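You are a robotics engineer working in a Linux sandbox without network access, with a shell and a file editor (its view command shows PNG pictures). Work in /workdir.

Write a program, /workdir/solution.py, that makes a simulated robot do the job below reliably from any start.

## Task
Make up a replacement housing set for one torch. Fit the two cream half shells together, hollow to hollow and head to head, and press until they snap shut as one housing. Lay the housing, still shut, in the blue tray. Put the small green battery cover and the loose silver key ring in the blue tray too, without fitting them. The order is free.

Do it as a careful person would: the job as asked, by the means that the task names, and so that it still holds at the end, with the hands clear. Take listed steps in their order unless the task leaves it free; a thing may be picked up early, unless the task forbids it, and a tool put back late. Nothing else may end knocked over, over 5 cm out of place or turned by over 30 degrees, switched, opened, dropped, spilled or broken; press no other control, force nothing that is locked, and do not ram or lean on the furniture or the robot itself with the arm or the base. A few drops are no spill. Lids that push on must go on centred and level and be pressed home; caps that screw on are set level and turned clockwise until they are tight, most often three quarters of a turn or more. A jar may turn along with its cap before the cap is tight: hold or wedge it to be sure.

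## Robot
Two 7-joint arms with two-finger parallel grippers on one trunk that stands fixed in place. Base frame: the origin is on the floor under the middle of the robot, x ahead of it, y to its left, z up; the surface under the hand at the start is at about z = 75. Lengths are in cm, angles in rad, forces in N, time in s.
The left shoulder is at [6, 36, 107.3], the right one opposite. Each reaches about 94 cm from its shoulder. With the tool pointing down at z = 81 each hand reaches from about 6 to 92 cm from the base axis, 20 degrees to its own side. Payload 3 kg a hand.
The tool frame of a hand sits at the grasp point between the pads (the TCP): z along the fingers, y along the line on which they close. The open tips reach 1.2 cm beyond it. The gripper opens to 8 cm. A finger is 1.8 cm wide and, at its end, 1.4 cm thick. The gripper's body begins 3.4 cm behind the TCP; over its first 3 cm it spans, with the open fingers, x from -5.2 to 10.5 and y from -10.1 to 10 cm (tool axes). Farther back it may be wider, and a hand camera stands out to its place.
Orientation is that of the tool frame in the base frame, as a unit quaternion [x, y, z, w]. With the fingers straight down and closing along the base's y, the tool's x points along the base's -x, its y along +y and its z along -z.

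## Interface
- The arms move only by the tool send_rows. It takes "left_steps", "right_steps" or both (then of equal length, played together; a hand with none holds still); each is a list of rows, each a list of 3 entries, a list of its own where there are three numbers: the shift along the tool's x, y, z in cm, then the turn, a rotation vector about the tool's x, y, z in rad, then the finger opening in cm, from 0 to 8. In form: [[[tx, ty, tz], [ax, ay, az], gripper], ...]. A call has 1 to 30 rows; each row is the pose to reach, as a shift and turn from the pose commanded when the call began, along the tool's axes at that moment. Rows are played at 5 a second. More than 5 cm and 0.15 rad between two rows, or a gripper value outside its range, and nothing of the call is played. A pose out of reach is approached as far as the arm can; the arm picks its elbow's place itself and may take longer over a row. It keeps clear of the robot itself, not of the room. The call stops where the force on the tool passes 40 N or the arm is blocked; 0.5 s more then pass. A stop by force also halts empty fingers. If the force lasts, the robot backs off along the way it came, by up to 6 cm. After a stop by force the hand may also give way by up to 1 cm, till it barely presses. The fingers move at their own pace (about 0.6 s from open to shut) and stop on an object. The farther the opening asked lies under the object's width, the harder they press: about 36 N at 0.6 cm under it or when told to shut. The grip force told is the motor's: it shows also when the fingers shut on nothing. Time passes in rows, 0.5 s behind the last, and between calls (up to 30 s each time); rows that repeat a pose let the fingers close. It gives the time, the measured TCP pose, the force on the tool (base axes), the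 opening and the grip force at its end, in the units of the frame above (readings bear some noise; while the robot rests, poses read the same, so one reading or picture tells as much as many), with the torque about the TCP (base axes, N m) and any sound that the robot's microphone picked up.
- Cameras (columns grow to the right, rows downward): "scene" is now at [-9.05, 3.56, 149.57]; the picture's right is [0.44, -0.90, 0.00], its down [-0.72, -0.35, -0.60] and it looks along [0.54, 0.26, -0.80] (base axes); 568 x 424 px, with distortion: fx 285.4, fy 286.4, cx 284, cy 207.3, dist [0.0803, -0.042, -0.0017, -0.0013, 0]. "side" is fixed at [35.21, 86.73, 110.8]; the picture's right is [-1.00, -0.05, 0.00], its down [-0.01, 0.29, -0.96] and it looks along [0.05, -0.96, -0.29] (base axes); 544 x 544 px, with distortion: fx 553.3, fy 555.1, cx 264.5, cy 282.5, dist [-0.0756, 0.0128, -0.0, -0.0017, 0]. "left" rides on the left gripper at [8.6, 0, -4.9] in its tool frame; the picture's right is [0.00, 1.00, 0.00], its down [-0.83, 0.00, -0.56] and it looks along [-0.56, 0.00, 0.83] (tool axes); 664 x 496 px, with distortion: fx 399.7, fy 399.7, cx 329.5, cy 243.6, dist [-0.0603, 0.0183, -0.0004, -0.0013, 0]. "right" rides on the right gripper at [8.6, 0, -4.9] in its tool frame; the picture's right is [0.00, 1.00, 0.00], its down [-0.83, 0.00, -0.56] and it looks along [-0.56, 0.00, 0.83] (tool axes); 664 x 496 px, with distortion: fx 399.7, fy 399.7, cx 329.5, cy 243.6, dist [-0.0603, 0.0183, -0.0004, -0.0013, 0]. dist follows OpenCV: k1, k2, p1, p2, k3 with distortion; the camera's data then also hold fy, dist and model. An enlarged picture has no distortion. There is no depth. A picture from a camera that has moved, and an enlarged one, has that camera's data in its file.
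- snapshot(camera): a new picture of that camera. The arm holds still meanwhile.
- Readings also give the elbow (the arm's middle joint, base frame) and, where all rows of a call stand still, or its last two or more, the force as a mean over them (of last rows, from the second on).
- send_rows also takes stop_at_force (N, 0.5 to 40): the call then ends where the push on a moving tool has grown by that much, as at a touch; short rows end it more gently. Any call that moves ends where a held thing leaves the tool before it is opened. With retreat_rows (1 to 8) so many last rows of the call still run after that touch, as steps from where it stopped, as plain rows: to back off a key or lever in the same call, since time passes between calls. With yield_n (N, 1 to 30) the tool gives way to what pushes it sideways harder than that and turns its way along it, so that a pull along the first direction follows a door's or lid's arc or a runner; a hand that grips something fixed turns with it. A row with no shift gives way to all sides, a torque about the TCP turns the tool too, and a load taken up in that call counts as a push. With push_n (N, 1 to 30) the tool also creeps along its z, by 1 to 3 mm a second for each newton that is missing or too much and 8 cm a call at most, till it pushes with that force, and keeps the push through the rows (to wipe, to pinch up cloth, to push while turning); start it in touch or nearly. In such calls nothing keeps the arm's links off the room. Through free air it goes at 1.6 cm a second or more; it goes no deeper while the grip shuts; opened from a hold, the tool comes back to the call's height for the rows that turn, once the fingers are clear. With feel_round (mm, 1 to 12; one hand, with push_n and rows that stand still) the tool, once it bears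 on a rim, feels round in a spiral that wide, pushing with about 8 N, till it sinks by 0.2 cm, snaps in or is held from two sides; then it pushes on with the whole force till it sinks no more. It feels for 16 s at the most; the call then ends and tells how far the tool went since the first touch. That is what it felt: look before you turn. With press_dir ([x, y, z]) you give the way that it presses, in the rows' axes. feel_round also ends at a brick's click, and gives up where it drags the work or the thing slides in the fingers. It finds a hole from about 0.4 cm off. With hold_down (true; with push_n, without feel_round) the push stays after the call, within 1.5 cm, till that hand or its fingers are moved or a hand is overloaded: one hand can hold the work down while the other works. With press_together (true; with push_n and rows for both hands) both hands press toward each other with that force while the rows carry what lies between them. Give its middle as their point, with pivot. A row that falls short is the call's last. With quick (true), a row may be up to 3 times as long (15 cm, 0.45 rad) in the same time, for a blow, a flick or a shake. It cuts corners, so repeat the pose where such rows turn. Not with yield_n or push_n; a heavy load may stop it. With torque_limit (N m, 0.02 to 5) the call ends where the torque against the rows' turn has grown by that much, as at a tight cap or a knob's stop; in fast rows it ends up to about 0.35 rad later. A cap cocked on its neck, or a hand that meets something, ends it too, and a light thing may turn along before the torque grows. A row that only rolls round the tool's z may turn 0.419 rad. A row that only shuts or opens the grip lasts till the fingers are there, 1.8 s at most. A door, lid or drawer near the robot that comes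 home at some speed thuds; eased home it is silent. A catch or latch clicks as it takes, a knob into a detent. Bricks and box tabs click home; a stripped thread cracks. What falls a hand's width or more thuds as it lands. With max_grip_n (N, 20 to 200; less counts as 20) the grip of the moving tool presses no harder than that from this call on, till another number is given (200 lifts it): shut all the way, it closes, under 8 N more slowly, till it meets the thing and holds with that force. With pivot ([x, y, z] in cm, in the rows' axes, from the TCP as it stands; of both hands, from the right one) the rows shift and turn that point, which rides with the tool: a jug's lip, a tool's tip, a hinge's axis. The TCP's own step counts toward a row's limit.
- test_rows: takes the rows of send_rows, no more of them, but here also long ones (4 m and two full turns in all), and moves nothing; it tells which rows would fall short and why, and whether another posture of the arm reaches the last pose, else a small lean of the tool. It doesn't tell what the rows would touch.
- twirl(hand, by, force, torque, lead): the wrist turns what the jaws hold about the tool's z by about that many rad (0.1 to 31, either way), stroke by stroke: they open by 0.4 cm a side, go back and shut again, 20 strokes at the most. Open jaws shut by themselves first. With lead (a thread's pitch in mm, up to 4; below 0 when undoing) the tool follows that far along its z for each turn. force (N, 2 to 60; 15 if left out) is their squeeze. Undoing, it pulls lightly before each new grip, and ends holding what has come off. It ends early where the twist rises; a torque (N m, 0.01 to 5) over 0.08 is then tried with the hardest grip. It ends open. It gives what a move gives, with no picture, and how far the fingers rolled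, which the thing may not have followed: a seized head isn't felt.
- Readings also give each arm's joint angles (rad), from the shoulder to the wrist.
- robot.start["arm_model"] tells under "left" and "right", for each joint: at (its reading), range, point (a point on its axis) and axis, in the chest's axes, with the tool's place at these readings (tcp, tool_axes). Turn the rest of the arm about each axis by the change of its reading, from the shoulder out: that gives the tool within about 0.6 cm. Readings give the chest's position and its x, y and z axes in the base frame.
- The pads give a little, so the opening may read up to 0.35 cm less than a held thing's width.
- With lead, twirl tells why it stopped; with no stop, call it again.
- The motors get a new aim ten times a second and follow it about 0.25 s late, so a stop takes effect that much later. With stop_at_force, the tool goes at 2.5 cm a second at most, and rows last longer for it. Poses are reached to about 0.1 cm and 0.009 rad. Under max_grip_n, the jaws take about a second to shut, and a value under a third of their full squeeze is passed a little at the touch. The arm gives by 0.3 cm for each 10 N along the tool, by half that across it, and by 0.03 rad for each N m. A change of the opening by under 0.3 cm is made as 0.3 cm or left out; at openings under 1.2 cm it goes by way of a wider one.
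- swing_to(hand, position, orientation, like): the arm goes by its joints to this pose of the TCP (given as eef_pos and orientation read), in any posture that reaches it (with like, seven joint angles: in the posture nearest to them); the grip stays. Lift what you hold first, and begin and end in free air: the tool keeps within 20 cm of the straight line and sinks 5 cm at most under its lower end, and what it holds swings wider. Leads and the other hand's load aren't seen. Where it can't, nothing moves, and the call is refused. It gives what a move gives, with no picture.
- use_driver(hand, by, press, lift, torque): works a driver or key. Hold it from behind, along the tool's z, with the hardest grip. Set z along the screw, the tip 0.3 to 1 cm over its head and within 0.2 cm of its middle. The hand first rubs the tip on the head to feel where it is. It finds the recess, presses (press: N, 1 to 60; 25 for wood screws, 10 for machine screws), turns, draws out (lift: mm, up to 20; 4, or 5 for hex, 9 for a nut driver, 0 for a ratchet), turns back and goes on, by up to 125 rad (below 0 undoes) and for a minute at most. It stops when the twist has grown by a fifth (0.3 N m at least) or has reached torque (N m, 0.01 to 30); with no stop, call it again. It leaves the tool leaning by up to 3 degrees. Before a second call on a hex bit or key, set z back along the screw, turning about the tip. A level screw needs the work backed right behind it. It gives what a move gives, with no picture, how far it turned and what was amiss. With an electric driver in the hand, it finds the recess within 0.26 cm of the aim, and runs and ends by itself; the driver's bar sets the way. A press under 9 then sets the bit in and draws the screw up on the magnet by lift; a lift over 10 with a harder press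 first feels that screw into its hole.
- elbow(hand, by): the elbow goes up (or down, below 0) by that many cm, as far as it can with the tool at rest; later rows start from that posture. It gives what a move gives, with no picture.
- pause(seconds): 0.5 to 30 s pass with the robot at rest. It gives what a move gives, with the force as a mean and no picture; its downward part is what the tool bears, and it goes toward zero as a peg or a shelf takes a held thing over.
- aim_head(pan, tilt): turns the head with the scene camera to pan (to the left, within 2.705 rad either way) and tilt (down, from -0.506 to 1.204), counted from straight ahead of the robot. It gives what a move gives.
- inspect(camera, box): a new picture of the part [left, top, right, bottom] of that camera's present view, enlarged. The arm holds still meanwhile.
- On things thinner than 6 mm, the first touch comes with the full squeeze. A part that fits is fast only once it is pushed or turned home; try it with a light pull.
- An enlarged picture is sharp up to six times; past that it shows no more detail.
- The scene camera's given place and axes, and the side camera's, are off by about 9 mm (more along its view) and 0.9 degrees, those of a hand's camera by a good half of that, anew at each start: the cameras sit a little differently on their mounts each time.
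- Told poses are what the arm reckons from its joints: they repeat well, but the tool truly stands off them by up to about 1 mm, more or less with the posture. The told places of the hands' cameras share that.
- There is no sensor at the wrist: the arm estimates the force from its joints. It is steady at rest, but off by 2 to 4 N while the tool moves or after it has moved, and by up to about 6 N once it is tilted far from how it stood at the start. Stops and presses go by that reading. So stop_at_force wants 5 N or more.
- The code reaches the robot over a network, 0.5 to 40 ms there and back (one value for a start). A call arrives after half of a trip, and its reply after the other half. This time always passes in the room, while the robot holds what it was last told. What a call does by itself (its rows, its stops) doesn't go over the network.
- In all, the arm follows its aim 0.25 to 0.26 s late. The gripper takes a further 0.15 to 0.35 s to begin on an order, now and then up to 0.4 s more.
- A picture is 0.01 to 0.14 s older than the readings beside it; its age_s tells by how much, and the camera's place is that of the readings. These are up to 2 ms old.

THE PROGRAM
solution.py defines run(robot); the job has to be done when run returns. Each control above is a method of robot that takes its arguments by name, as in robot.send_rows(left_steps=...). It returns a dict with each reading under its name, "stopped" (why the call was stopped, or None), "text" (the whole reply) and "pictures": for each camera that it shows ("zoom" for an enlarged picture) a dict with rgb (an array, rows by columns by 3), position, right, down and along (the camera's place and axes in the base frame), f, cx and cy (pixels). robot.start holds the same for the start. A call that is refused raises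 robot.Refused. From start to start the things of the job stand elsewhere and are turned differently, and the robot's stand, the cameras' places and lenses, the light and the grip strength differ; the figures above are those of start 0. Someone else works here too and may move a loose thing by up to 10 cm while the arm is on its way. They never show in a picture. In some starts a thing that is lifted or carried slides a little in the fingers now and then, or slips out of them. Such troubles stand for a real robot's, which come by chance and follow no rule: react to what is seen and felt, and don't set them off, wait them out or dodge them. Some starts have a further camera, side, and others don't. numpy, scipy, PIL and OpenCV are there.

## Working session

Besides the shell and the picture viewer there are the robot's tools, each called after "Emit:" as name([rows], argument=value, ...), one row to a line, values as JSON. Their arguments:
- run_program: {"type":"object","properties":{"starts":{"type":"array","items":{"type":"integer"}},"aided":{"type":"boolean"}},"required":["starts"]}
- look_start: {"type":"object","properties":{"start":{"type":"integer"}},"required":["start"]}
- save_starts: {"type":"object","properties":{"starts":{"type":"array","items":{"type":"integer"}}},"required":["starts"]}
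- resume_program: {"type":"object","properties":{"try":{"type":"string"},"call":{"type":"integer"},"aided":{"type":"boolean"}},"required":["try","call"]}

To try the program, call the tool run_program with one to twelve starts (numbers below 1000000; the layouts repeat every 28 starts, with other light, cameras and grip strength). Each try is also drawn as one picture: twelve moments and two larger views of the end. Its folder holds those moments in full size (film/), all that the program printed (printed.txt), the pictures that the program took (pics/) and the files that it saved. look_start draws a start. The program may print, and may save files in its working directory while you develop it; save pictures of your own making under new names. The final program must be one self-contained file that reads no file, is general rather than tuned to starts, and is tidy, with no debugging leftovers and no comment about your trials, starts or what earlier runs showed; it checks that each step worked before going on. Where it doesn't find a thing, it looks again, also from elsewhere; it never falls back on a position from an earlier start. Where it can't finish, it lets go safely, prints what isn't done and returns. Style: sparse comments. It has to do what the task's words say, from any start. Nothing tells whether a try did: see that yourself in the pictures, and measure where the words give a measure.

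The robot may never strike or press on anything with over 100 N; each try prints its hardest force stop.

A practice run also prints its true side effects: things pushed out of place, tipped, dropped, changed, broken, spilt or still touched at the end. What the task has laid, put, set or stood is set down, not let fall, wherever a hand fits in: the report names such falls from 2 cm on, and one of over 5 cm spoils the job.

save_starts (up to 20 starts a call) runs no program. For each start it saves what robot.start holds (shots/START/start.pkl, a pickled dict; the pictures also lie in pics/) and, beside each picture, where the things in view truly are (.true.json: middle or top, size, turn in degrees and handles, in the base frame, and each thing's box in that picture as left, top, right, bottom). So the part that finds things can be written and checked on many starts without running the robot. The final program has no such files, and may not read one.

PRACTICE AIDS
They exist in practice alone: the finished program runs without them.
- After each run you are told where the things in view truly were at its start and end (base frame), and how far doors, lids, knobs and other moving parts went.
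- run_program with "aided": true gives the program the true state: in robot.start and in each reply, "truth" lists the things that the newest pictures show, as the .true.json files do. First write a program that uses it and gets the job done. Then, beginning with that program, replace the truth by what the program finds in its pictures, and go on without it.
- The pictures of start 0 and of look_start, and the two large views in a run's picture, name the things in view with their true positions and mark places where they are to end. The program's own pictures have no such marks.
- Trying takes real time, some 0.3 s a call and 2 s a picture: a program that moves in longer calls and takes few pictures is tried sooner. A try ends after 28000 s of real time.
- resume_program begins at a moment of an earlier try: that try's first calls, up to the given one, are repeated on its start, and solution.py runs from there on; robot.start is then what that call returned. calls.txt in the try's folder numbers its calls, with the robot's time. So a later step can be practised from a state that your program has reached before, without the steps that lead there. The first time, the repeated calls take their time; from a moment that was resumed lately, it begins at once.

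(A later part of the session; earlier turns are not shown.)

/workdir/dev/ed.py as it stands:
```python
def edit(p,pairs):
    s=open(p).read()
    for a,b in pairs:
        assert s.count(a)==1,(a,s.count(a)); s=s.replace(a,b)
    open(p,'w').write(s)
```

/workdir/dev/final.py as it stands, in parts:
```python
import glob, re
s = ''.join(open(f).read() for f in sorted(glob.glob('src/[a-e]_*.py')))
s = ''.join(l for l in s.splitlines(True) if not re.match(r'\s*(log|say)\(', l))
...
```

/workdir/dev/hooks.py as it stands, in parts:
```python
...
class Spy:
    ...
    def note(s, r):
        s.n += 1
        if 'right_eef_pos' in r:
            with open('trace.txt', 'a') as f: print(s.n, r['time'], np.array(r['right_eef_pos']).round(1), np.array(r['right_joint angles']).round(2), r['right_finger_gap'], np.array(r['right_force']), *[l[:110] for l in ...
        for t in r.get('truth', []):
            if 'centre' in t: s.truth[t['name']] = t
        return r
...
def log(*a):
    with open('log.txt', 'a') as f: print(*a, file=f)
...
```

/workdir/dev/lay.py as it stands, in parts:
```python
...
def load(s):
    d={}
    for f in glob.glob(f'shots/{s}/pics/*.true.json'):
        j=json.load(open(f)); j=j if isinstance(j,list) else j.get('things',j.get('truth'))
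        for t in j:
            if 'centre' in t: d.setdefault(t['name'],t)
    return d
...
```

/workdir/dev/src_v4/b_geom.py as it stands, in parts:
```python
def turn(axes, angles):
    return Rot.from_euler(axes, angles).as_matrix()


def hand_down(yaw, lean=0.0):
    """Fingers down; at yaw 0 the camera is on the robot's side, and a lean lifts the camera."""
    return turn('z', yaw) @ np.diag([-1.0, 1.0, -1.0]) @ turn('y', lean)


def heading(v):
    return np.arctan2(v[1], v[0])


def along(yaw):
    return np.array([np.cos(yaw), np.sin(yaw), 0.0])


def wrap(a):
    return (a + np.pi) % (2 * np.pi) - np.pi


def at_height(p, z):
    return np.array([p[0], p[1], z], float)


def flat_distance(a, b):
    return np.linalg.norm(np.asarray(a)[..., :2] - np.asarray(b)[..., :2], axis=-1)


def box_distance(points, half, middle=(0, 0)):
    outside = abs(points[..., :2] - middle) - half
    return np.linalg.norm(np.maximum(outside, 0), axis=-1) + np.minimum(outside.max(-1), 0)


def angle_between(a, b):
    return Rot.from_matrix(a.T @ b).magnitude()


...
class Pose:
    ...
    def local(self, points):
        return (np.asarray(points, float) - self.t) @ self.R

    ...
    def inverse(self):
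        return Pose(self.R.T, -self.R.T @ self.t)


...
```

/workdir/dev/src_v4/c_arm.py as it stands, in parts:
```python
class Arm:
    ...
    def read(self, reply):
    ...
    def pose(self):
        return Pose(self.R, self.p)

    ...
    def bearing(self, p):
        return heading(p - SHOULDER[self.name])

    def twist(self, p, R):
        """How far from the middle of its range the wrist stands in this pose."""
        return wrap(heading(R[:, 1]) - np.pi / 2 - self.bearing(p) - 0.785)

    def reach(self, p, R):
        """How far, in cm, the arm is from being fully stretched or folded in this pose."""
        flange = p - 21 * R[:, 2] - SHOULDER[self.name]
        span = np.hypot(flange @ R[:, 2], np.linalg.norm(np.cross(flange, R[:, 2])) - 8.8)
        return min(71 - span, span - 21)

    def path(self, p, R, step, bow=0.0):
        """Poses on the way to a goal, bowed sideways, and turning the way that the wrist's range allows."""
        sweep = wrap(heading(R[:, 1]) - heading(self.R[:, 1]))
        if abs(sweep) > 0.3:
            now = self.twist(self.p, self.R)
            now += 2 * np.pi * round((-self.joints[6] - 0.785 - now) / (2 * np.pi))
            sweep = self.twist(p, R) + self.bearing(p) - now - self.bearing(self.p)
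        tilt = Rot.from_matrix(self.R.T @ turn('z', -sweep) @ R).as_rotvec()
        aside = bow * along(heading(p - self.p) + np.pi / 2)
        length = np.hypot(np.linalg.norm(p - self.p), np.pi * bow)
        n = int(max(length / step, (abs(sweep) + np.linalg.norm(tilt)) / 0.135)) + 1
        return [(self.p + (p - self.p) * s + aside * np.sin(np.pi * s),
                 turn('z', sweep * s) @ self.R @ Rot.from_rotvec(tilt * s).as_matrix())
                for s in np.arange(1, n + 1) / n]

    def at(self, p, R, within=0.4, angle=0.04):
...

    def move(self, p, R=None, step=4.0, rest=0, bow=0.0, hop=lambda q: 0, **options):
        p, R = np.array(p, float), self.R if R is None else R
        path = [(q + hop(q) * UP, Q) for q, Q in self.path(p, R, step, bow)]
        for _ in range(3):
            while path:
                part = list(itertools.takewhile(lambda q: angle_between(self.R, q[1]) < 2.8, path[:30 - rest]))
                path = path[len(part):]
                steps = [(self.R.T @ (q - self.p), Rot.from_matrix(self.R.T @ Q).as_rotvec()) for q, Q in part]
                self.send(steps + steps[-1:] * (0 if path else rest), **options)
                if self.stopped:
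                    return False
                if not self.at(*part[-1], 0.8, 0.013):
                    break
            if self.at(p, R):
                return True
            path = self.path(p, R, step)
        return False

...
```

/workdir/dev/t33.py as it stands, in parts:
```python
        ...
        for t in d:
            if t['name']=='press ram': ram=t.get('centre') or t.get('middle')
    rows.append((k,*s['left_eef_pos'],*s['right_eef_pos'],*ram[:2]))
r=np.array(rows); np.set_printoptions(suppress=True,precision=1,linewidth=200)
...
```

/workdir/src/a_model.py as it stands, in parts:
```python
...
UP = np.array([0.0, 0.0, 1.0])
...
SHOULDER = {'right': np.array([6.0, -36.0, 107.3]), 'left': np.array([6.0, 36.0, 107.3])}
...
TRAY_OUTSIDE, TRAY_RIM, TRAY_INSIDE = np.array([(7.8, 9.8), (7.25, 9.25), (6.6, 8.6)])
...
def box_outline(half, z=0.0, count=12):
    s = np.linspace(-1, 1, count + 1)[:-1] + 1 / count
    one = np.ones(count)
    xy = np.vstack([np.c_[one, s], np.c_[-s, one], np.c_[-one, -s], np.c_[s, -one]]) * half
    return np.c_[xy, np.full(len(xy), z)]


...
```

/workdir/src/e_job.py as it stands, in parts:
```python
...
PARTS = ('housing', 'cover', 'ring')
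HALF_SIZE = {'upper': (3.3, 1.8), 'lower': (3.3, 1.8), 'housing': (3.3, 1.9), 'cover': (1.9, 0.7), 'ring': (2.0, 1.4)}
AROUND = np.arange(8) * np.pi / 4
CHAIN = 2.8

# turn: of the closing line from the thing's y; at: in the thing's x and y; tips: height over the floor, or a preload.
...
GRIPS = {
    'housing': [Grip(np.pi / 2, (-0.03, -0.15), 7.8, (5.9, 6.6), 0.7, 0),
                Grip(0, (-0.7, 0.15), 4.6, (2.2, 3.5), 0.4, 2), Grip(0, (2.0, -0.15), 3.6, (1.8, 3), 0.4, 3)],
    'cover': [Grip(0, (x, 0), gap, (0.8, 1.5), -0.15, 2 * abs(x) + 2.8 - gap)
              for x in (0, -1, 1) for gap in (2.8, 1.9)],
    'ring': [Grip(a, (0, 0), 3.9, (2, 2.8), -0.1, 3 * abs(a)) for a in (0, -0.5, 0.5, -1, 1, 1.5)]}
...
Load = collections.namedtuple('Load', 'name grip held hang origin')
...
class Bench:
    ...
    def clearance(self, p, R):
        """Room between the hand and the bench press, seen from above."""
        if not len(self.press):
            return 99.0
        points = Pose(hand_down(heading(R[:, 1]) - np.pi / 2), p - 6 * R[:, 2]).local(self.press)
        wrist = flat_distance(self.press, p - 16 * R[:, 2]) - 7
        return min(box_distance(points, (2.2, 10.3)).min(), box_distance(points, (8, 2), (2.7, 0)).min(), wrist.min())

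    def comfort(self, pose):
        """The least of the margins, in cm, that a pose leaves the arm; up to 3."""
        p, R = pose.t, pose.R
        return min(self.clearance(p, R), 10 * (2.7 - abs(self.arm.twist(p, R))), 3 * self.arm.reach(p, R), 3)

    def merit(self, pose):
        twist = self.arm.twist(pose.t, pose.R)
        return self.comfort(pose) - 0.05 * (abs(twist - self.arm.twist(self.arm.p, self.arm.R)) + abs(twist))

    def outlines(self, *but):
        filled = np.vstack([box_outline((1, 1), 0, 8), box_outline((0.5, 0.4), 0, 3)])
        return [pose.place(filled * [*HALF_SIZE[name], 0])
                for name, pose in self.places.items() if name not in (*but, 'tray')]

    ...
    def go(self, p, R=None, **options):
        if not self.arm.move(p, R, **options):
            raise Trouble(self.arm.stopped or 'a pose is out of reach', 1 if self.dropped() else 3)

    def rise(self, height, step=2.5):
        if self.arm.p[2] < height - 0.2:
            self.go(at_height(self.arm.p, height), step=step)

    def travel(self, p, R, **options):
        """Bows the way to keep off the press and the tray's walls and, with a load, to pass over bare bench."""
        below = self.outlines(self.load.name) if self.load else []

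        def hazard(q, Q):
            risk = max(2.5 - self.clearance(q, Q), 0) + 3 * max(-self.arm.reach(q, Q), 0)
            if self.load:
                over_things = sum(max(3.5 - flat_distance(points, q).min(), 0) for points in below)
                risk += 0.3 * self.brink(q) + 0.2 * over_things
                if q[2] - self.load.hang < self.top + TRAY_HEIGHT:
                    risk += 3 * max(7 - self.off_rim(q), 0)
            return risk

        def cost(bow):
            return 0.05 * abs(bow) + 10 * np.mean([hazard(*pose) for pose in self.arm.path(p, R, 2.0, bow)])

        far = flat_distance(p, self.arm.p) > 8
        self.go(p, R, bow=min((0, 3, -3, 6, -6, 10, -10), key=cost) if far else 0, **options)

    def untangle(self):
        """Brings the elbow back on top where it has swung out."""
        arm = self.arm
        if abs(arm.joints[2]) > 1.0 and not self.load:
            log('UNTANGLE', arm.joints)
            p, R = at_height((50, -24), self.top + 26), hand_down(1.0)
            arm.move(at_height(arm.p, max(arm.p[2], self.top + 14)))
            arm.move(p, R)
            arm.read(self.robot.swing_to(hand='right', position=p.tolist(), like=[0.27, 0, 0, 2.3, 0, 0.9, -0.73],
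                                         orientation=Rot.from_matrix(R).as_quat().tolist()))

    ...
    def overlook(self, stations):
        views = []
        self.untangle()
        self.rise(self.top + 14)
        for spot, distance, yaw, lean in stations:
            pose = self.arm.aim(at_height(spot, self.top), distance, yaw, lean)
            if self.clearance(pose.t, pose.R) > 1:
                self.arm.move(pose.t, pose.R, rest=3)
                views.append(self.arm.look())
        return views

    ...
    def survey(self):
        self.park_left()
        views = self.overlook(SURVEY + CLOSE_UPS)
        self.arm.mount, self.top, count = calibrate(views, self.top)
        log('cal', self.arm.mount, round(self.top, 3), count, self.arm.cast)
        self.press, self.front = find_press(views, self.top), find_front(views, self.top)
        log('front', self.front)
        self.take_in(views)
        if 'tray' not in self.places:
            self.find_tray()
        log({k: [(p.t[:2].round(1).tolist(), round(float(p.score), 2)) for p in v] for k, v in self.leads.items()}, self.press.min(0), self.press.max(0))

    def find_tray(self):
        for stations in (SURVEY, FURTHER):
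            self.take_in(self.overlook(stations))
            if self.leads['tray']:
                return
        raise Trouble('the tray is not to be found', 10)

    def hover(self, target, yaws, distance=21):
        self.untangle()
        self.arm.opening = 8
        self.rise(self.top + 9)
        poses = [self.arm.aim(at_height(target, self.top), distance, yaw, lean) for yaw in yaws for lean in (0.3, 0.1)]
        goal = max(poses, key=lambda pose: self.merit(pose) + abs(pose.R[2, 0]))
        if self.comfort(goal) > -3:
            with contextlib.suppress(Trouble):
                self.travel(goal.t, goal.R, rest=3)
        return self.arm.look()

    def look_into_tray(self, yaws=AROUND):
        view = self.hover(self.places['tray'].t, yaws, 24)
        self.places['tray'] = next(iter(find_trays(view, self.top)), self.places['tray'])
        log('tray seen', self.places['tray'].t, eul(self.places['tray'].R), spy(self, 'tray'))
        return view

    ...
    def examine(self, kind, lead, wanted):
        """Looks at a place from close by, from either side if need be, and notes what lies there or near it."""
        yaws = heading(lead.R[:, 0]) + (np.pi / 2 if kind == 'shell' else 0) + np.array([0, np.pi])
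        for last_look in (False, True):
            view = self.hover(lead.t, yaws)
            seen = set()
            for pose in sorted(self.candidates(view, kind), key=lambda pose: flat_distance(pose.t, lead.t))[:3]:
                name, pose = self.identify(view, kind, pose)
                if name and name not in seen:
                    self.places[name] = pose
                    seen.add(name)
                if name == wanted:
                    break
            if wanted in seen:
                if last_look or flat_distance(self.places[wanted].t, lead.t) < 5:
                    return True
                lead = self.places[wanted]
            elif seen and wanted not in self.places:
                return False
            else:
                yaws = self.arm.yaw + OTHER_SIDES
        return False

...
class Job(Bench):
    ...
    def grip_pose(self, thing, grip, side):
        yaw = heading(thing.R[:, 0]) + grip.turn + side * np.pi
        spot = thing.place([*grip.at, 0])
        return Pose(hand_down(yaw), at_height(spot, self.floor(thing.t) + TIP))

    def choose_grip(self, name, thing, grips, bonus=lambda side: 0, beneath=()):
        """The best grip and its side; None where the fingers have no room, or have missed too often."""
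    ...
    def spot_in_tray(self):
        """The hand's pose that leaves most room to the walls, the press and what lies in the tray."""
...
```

```bash
cd /workdir && python3 - <<'E'
from dev.ed import edit
edit('src/c_arm.py',[
('''    def path(self, p, R, step, bow=0.0):
        """Poses on the way to a goal, bowed sideways, and turning the way that the wrist's range allows."""
''','''    def path(self, p, R, step, bow=0 * UP, turning=(0, 1)):
        """Poses on a bowed way to a goal; over one stretch of it the hand turns, as the wrist's range allows."""
'''),
('''        aside = bow * along(heading(p - self.p) + np.pi / 2)
        length = np.hypot(np.linalg.norm(p - self.p), np.pi * bow)
        n = int(max(length / step, (abs(sweep) + np.linalg.norm(tilt)) / 0.135)) + 1
        return [(self.p + (p - self.p) * s + aside * np.sin(np.pi * s),
                 turn('z', sweep * s) @ self.R @ Rot.from_rotvec(tilt * s).as_matrix())
                for s in np.arange(1, n + 1) / n]
''','''        length = max(np.linalg.norm(p - self.p + side * np.pi * bow) for side in (-1, 1))
        n = int(max(length / step, (abs(sweep) + np.linalg.norm(tilt)) / (0.135 * np.ptp(turning)))) + 1
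        shares = np.arange(1, n + 1) / n
        return [(self.p + (p - self.p) * s + bow * np.sin(np.pi * s),
                 turn('z', sweep * t) @ self.R @ Rot.from_rotvec(tilt * t).as_matrix())
                for s, t in zip(shares, np.interp(shares, turning, (0, 1)))]
'''),
("step=4.0, rest=0, bow=0.0, hop","step=4.0, rest=0, route=(), hop"),
("self.path(p, R, step, bow)]","self.path(p, R, step, *route)]"),
('''                return True
            path = self.path(p, R, step)
''','''                return True
            rejoin, *onward = path or [(p, R)]
            path = self.path(*rejoin, step) + onward
''')])
edit('src/e_job.py',[
("AROUND = np.arange(8) * np.pi / 4\n","AROUND = np.arange(8) * np.pi / 4\nTURNINGS = [(0, 1), (0, 0.5), (0.5, 1), (0.25, 0.75)]\n"),
('''        return self.comfort(pose) - 0.05 * (abs(twist - self.arm.twist(self.arm.p, self.arm.R)) + abs(twist))
''','''        turning = abs(twist - self.arm.twist(self.arm.p, self.arm.R)) + abs(twist)
        return self.comfort(pose) + 4 * min(self.clearance(pose.t, pose.R) - 1, 0) - 0.05 * turning
'''),
('''        """Bows the way to keep off the press and the tray's walls and, with a load, to pass over bare bench."""
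        below = self.outlines(self.load.name) if self.load else []

        def hazard(q, Q):
            risk = max(2.5 - self.clearance(q, Q), 0) + 3 * max(-self.arm.reach(q, Q), 0)
''','''        """Takes a route that keeps off the press and the tray's walls and, with a load, passes over bare bench."""
        arm, below = self.arm, self.outlines(self.load.name) if self.load else []

        def hazard(q, Q):
            room = self.clearance(q, Q)
            risk = max(2.5 - room, 10 * (1 - room), 0) + max(-3 * arm.reach(q, Q), 30 * (abs(arm.twist(q, Q)) - 2.7), 0)
'''),
('''        def cost(bow):
            return 0.05 * abs(bow) + 10 * np.mean([hazard(*pose) for pose in self.arm.path(p, R, 2.0, bow)])

        far = flat_distance(p, self.arm.p) > 8
        self.go(p, R, bow=min((0, 3, -3, 6, -6, 10, -10), key=cost) if far else 0, **options)
''','''        def cost(route):
            risk = np.mean([hazard(*pose) for pose in arm.path(p, R, 2.0, *route)])
            return 10 * risk + 0.05 * np.linalg.norm(route[0]) - np.ptp(route[1])

        aside, back = along(heading(p - arm.p) + np.pi / 2), -along(arm.bearing(p))
        bows = [size * aside for size in ((0, 3, -3, 6, -6, 10, -10) if flat_distance(p, arm.p) > 8 else (0,))]
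        route = min(itertools.product(bows, TURNINGS[:1]), key=cost)
        if min(self.clearance(*pose) for pose in arm.path(p, R, 2.0, *route)) < 2:
            route = min(itertools.product(bows + [5 * back, 10 * back], TURNINGS), key=cost)
        self.go(p, R, route=route, **options)

    def head_for(self, pose):
        """Travels to a pose for a look, which does not have to be reached."""
        with contextlib.suppress(Trouble):
            self.travel(pose.t, pose.R, rest=3)
'''),
('''            arm.move(p, R)
            arm.read(self.robot.swing_to''','''            self.head_for(Pose(R, p))
            arm.read(self.robot.swing_to'''),
('''                self.arm.move(pose.t, pose.R, rest=3)
''','''                self.head_for(pose)
'''),
('''            with contextlib.suppress(Trouble):
                self.travel(goal.t, goal.R, rest=3)
''','''            self.head_for(goal)
'''),
('''            self.find_tray()
        log({k''','''            self.find_tray()
        if self.places['tray'].score < 0.8:
            self.look_into_tray()
        log({k''')])
E
grep -n "bow" src/*.py; sh dev/mk.sh; ls shots | head -40; python3 - <<'E'
import json,glob
f=sorted(glob.glob('/workdir/shots/1/*/*.true.json')+glob.glob('/workdir/shots/1/*.true.json'))
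print(f); d=json.load(open(f[0])); print(str(d)[:900])
E
```

```text
src/c_arm.py:46:    def path(self, p, R, step, bow=0 * UP, turning=(0, 1)):
src/c_arm.py:47:        """Poses on a bowed way to a goal; over one stretch of it the hand turns, as the wrist's range allows."""
src/c_arm.py:54:        length = max(np.linalg.norm(p - self.p + side * np.pi * bow) for side in (-1, 1))
src/c_arm.py:57:        return [(self.p + (p - self.p) * s + bow * np.sin(np.pi * s),
src/e_job.py:141:        bows = [size * aside for size in ((0, 3, -3, 6, -6, 10, -10) if flat_distance(p, arm.p) > 8 else (0,))]
src/e_job.py:142:        route = min(itertools.product(bows, TURNINGS[:1]), key=cost)
src/e_job.py:144:            route = min(itertools.product(bows + [5 * back, 10 * back], TURNINGS), key=cost)
src/e_job.py:153:        """Brings the elbow back on top where it has swung out."""
0
1
10
11
12
13
14
15
16
17
18
19
2
20
21
22
23
24
25
26
27
28
29
3
30
31
32
33
34
35
36
37
38
39
4
40
41
42
43
44
['/workdir/shots/1/pics/000_left.true.json', '/workdir/shots/1/pics/000_right.true.json', '/workdir/shots/1/pics/000_scene.true.json', '/workdir/shots/1/pics/000_side.true.json']
{'time_s': 0.0, 'things': [{'name': 'lower shell', 'centre': [57.3, -21.2, 75.7], 'size': [6.3, 3.2, 1.5], 'yaw': 10.0, 'tilt': 4, 'foot_top_z': [74.7, 76.6]}, {'name': 'blue parts tray', 'top': [44.5, 22.3, 75.3], 'size': [13.2, 17.2], 'yaw': 171.0}, {'name': 'battery cover', 'centre': [72.6, -0.9, 75.2], 'size': [3.6, 1.3, 0.5], 'yaw': -176.0, 'tilt': 0, 'foot_top_z': [75.0, 75.5], 'box': [73, 237, 92, 262]}, {'name': 'blue parts tray', 'centre': [44.5, 22.3, 77.0], 'size': [15.0, 19.0, 4.0], 'yaw': 171.0, 'tilt': 0, 'foot_top_z': [75.0, 79.0], 'box': [106, -18, 374, 97]}, {'name': 'key ring', 'centre': [62.9, 2.2, 75.1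], 'size': [2.6, 2.7, 0.3], 'yaw': 80.0, 'tilt': 0, 'foot_top_z': [75.0, 75.2], 'box': [68, 165, 98, 192]}, {'name': 'press lever', 'centre': [73.9, 31.2, 100.2], 'handles': [[72.4, 31.4, 109.0]], 'moves': 'turns', 'axis': [0.0, 1.0, 0.0], 'pivot': [75.4, 31.0, 92.0], 'n
```

```bash
cd /workdir && cat > dev/t40.py <<'E'
import sys, json, glob, time, numpy as np
from multiprocessing import Pool
src=sys.argv[1]
ns={}
exec(''.join(open(f).read() for f in sorted(glob.glob(src+'/[a-e]_*.py'))),ns)
ns['log']=lambda *a:None; ns['spy']=lambda *a:None; ns['eul']=lambda R:0
globals().update({k:v for k,v in ns.items() if not k.startswith('__')})
class Fake:
    class Refused(Exception): pass
    def __init__(s):
        s.p=np.array([42,-2,100.]); s.R=hand_down(2.4,0.3); s.poses=[]; s.tw=wrap(2.4-heading(s.p-SHOULDER['right'])-0.785); s.tws=[]
        s.start=dict(s.reply(),pictures={'right':{'rgb':np.full((9,9,3),50)}})
    def reply(s):
        return {'right_eef_pos':s.p,'right_orientation':Rot.from_matrix(s.R).as_quat(),'right_finger_gap':8,'right_force':[0,0,0],'right_joint angles':[0]*6+[-s.tw-0.785],'stopped':None,'text':''}
    def send_rows(s,right_steps,**k):
        p0,R0=s.p,s.R
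        assert len(right_steps)<=30
        for d,w,_ in right_steps:
            p,R=p0+R0@d,R0@Rot.from_rotvec(w).as_matrix()
            assert np.linalg.norm(p-s.p)<5 and angle_between(R,s.R)<0.15
            s.p,s.R=p,R; s.poses.append((p,R))
            s.tw+=wrap(heading(R[:,1])-np.pi/2-heading(p-SHOULDER['right'])-0.785-s.tw); s.tws.append(s.tw)
        return s.reply()
def one(a):
    k,seed=a; rng=np.random.default_rng(seed*100+k)
    T={}
    for f in glob.glob(f'shots/{k}/pics/*.true.json'):
        for t in json.load(open(f))['things']:
            if 'centre' in t: T[t['name']]=t
    P=lambda n,j=0:Pose(turn('z',np.radians(T[n]['yaw'])+j*rng.uniform(-3,3)),at_height(np.array(T[n]['centre'])+j*rng.uniform(-3,3,3),75))
    r=Fake(); job=Job(r); job.arm.look=lambda:None
    ram=np.array(T['press ram']['centre'])
    job.press=box_outline((15,4.5),77,20)+[ram[0]+3,ram[1],0]
    j=seed>0
    job.places={'tray':P('blue parts tray',j),'housing':P('lower shell',j),'cover':P('battery cover',j),'ring':P('key ring',j)}
    tray=job.places['tray']
    while box_distance(tray.local(job.press),TRAY_OUTSIDE).min()<0.3: tray.t[0]-=0.5
    arm=job.arm; ends=[]; t0=time.time()
    for name in PARTS:
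        th=job.places[name]
        job.hover(th.t,heading(th.R[:,0])+np.array([0,np.pi]))
        c=job.choose_grip(name,th,GRIPS[name])
        if not c: continue
        g=job.grip_pose(th,*c); job.travel(g.t+7*UP,g.R); job.go(g.t)
        job.load=Load(name,c[0],arm.pose.inverse()@th,1.3,arm.pose)
        goal=job.spot_in_tray(); over=75+1.3+4.6; job.rise(over)
        job.travel(at_height(goal.t,over),goal.R,step=3,rest=3); ends.append(round(job.clearance(goal.t,goal.R),1))
        job.places[name]=goal@job.load.held; job.load=None
    yaws=AROUND
    for _ in range(2):
        job.hover(tray.t,yaws,24); yaws=yaws[abs(wrap(yaws-arm.yaw))>0.9]
    return k,seed,round(min(job.clearance(*q) for q in r.poses),1),ends,round(max(map(abs,r.tws)),2),round(min(arm.reach(*q) for q in r.poses),1),len(r.poses),round(time.time()-t0,1)
with Pool(8) as p: R=p.map(one,[(k,s) for k in range(28) for s in range(8)])
for x in sorted(R,key=lambda x:x[2])[:14]: print(x)
print('below 0:',sum(x[2]<0 for x in R),'below -1',sum(x[2]<-1 for x in R),'twist',sorted(x[4] for x in R)[-5:],'reach',sorted(x[5] for x in R)[:5],'rows',np.mean([x[6] for x in R]),'t',max(x[7] for x in R))
E
export OMP_NUM_THREADS=1 OPENBLAS_NUM_THREADS=1; python3 dev/t40.py dev/src_v4 | sed 's/np.float64//g'; python3 dev/t40.py src | sed 's/np.float64//g'
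```

```text
multiprocessing.pool.RemoteTraceback: 
"""
Traceback (most recent call last):
  File "/workdir/dev/t40.py", line 32, in one
    ram=np.array(T['press ram']['centre'])
                 ~^^^^^^^^^^^^^
KeyError: 'press ram'
"""

The above exception was the direct cause of the following exception:

Traceback (most recent call last):
  File "/workdir/dev/t40.py", line 53, in <module>
    with Pool(8) as p: R=p.map(one,[(k,s) for k in range(28) for s in range(8)])
                         ~~~~~^^^^^^^^^^^^^^^^^^^^^^^^^^^^^^^^^^^^^^^^^^^^^^^^^^
KeyError: 'press ram'
multiprocessing.pool.RemoteTraceback: 
"""
Traceback (most recent call last):
  File "/workdir/dev/t40.py", line 32, in one
    ram=np.array(T['press ram']['centre'])
                 ~^^^^^^^^^^^^^
KeyError: 'press ram'
"""

The above exception was the direct cause of the following exception:

Traceback (most recent call last):
  File "/workdir/dev/t40.py", line 53, in <module>
    with Pool(8) as p: R=p.map(one,[(k,s) for k in range(28) for s in range(8)])
                         ~~~~~^^^^^^^^^^^^^^^^^^^^^^^^^^^^^^^^^^^^^^^^^^^^^^^^^^
KeyError: 'press ram'
```

```bash
cd /workdir && sed -i "s/ram=np.array(T\['press ram'\]\['centre'\])/ram=np.array(T['press lever']['centre'])+[5.1,-4.2,0] if 'press lever' in T else np.array([74,22,0])/" dev/t40.py
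export OMP_NUM_THREADS=1 OPENBLAS_NUM_THREADS=1; python3 dev/t40.py dev/src_v4 2>&1| sed 's/np.float64//g' | tail -20; python3 dev/t40.py src 2>&1 | sed 's/np.float64//g' | tail -20
```

```text
(5, 3, (-1.5), [(3.8), (3.2), (0.3)], (2.28), (5.0), 173, 2.7)
(27, 4, (-1.4), [(3.9), (3.0), (0.5)], (2.19), (-1.2), 183, 3.2)
(22, 4, (-1.0), [(3.5), (5.7), (-0.1)], (2.18), (-1.6), 177, 3.1)
(9, 2, (-0.8), [(13.3), (8.5), (7.0)], (2.06), (2.0), 160, 3.2)
(22, 5, (-0.8), [(3.3), (8.0), (0.7)], (2.17), (-2.9), 188, 2.8)
(4, 7, (-0.7), [(5.8), (4.4), (1.6)], (2.24), (11.8), 166, 3.0)
(21, 0, (-0.6), [(4.3), (3.8), (0.3)], (1.73), (10.3), 156, 3.0)
(21, 7, (-0.6), [(5.8), (5.4), (1.7)], (2.32), (2.9), 162, 3.0)
(5, 6, (-0.4), [(2.9), (3.1), (-0.4)], (1.67), (5.6), 174, 3.1)
(11, 4, (-0.3), [(3.8), (5.3), (1.8)], (2.33), (3.3), 170, 2.9)
(16, 5, (-0.3), [(6.7), (4.3), (1.9)], (2.33), (6.7), 144, 3.0)
(22, 7, (-0.3), [(6.7), (9.0), (2.2)], (2.17), (-0.5), 179, 3.1)
(27, 1, (-0.3), [(5.9), (3.2), (2.0)], (2.2), (2.1), 174, 3.1)
(11, 6, (-0.1), [(5.9), (4.8), (2.3)], (2.36), (4.7), 147, 3.0)
below 0: 14 below -1 2 twist [(2.36), (2.36), (2.37), (2.38), (2.38)] reach [(-3.3), (-2.9), (-2.2), (-2.0), (-1.6)] rows 157.60714285714286 t 3.2
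(22, 4, (0.9), [(3.5), (5.7), (0.9)], (2.18), (1.0), 182, 4.0)
(21, 0, (1.0), [(4.3), (3.8), (1.0)], (1.72), (10.3), 159, 4.1)
(22, 5, (1.2), [(3.3), (8.0), (1.2)], (2.16), (-1.5), 187, 3.4)
(27, 0, (1.4), [(6.0), (3.3), (1.4)], (1.6), (1.2), 172, 2.6)
(27, 3, (1.4), [(6.0), (5.4), (1.4)], (2.18), (2.1), 178, 4.3)
(4, 7, (1.6), [(5.8), (4.4), (1.6)], (2.24), (11.8), 174, 4.1)
(16, 1, (1.7), [(4.3), (3.7), (1.7)], (2.27), (9.3), 147, 4.0)
(21, 7, (1.7), [(5.8), (5.4), (1.7)], (2.32), (2.9), 169, 4.2)
(22, 0, (1.7), [(5.0), (8.7), (1.7)], (2.28), (0.6), 171, 4.4)
(27, 2, (1.7), [(6.3), (2.4), (1.7)], (1.61), (0.9), 181, 4.5)
(9, 2, (1.8), [(10.8), (12.3), (13.9)], (2.06), (1.9), 160, 3.5)
(11, 4, (1.8), [(3.8), (5.3), (1.8)], (2.33), (3.3), 170, 4.2)
(4, 2, (1.9), [(3.8), (3.5), (1.9)], (2.24), (11.3), 160, 4.1)
(4, 3, (1.9), [(4.0), (5.5), (1.9)], (2.26), (8.2), 149, 4.1)
below 0: 0 below -1 0 twist [(2.36), (2.36), (2.37), (2.38), (2.38)] reach [(-3.3), (-2.2), (-2.0), (-1.5), (-1.5)] rows 157.74107142857142 t 4.5
```

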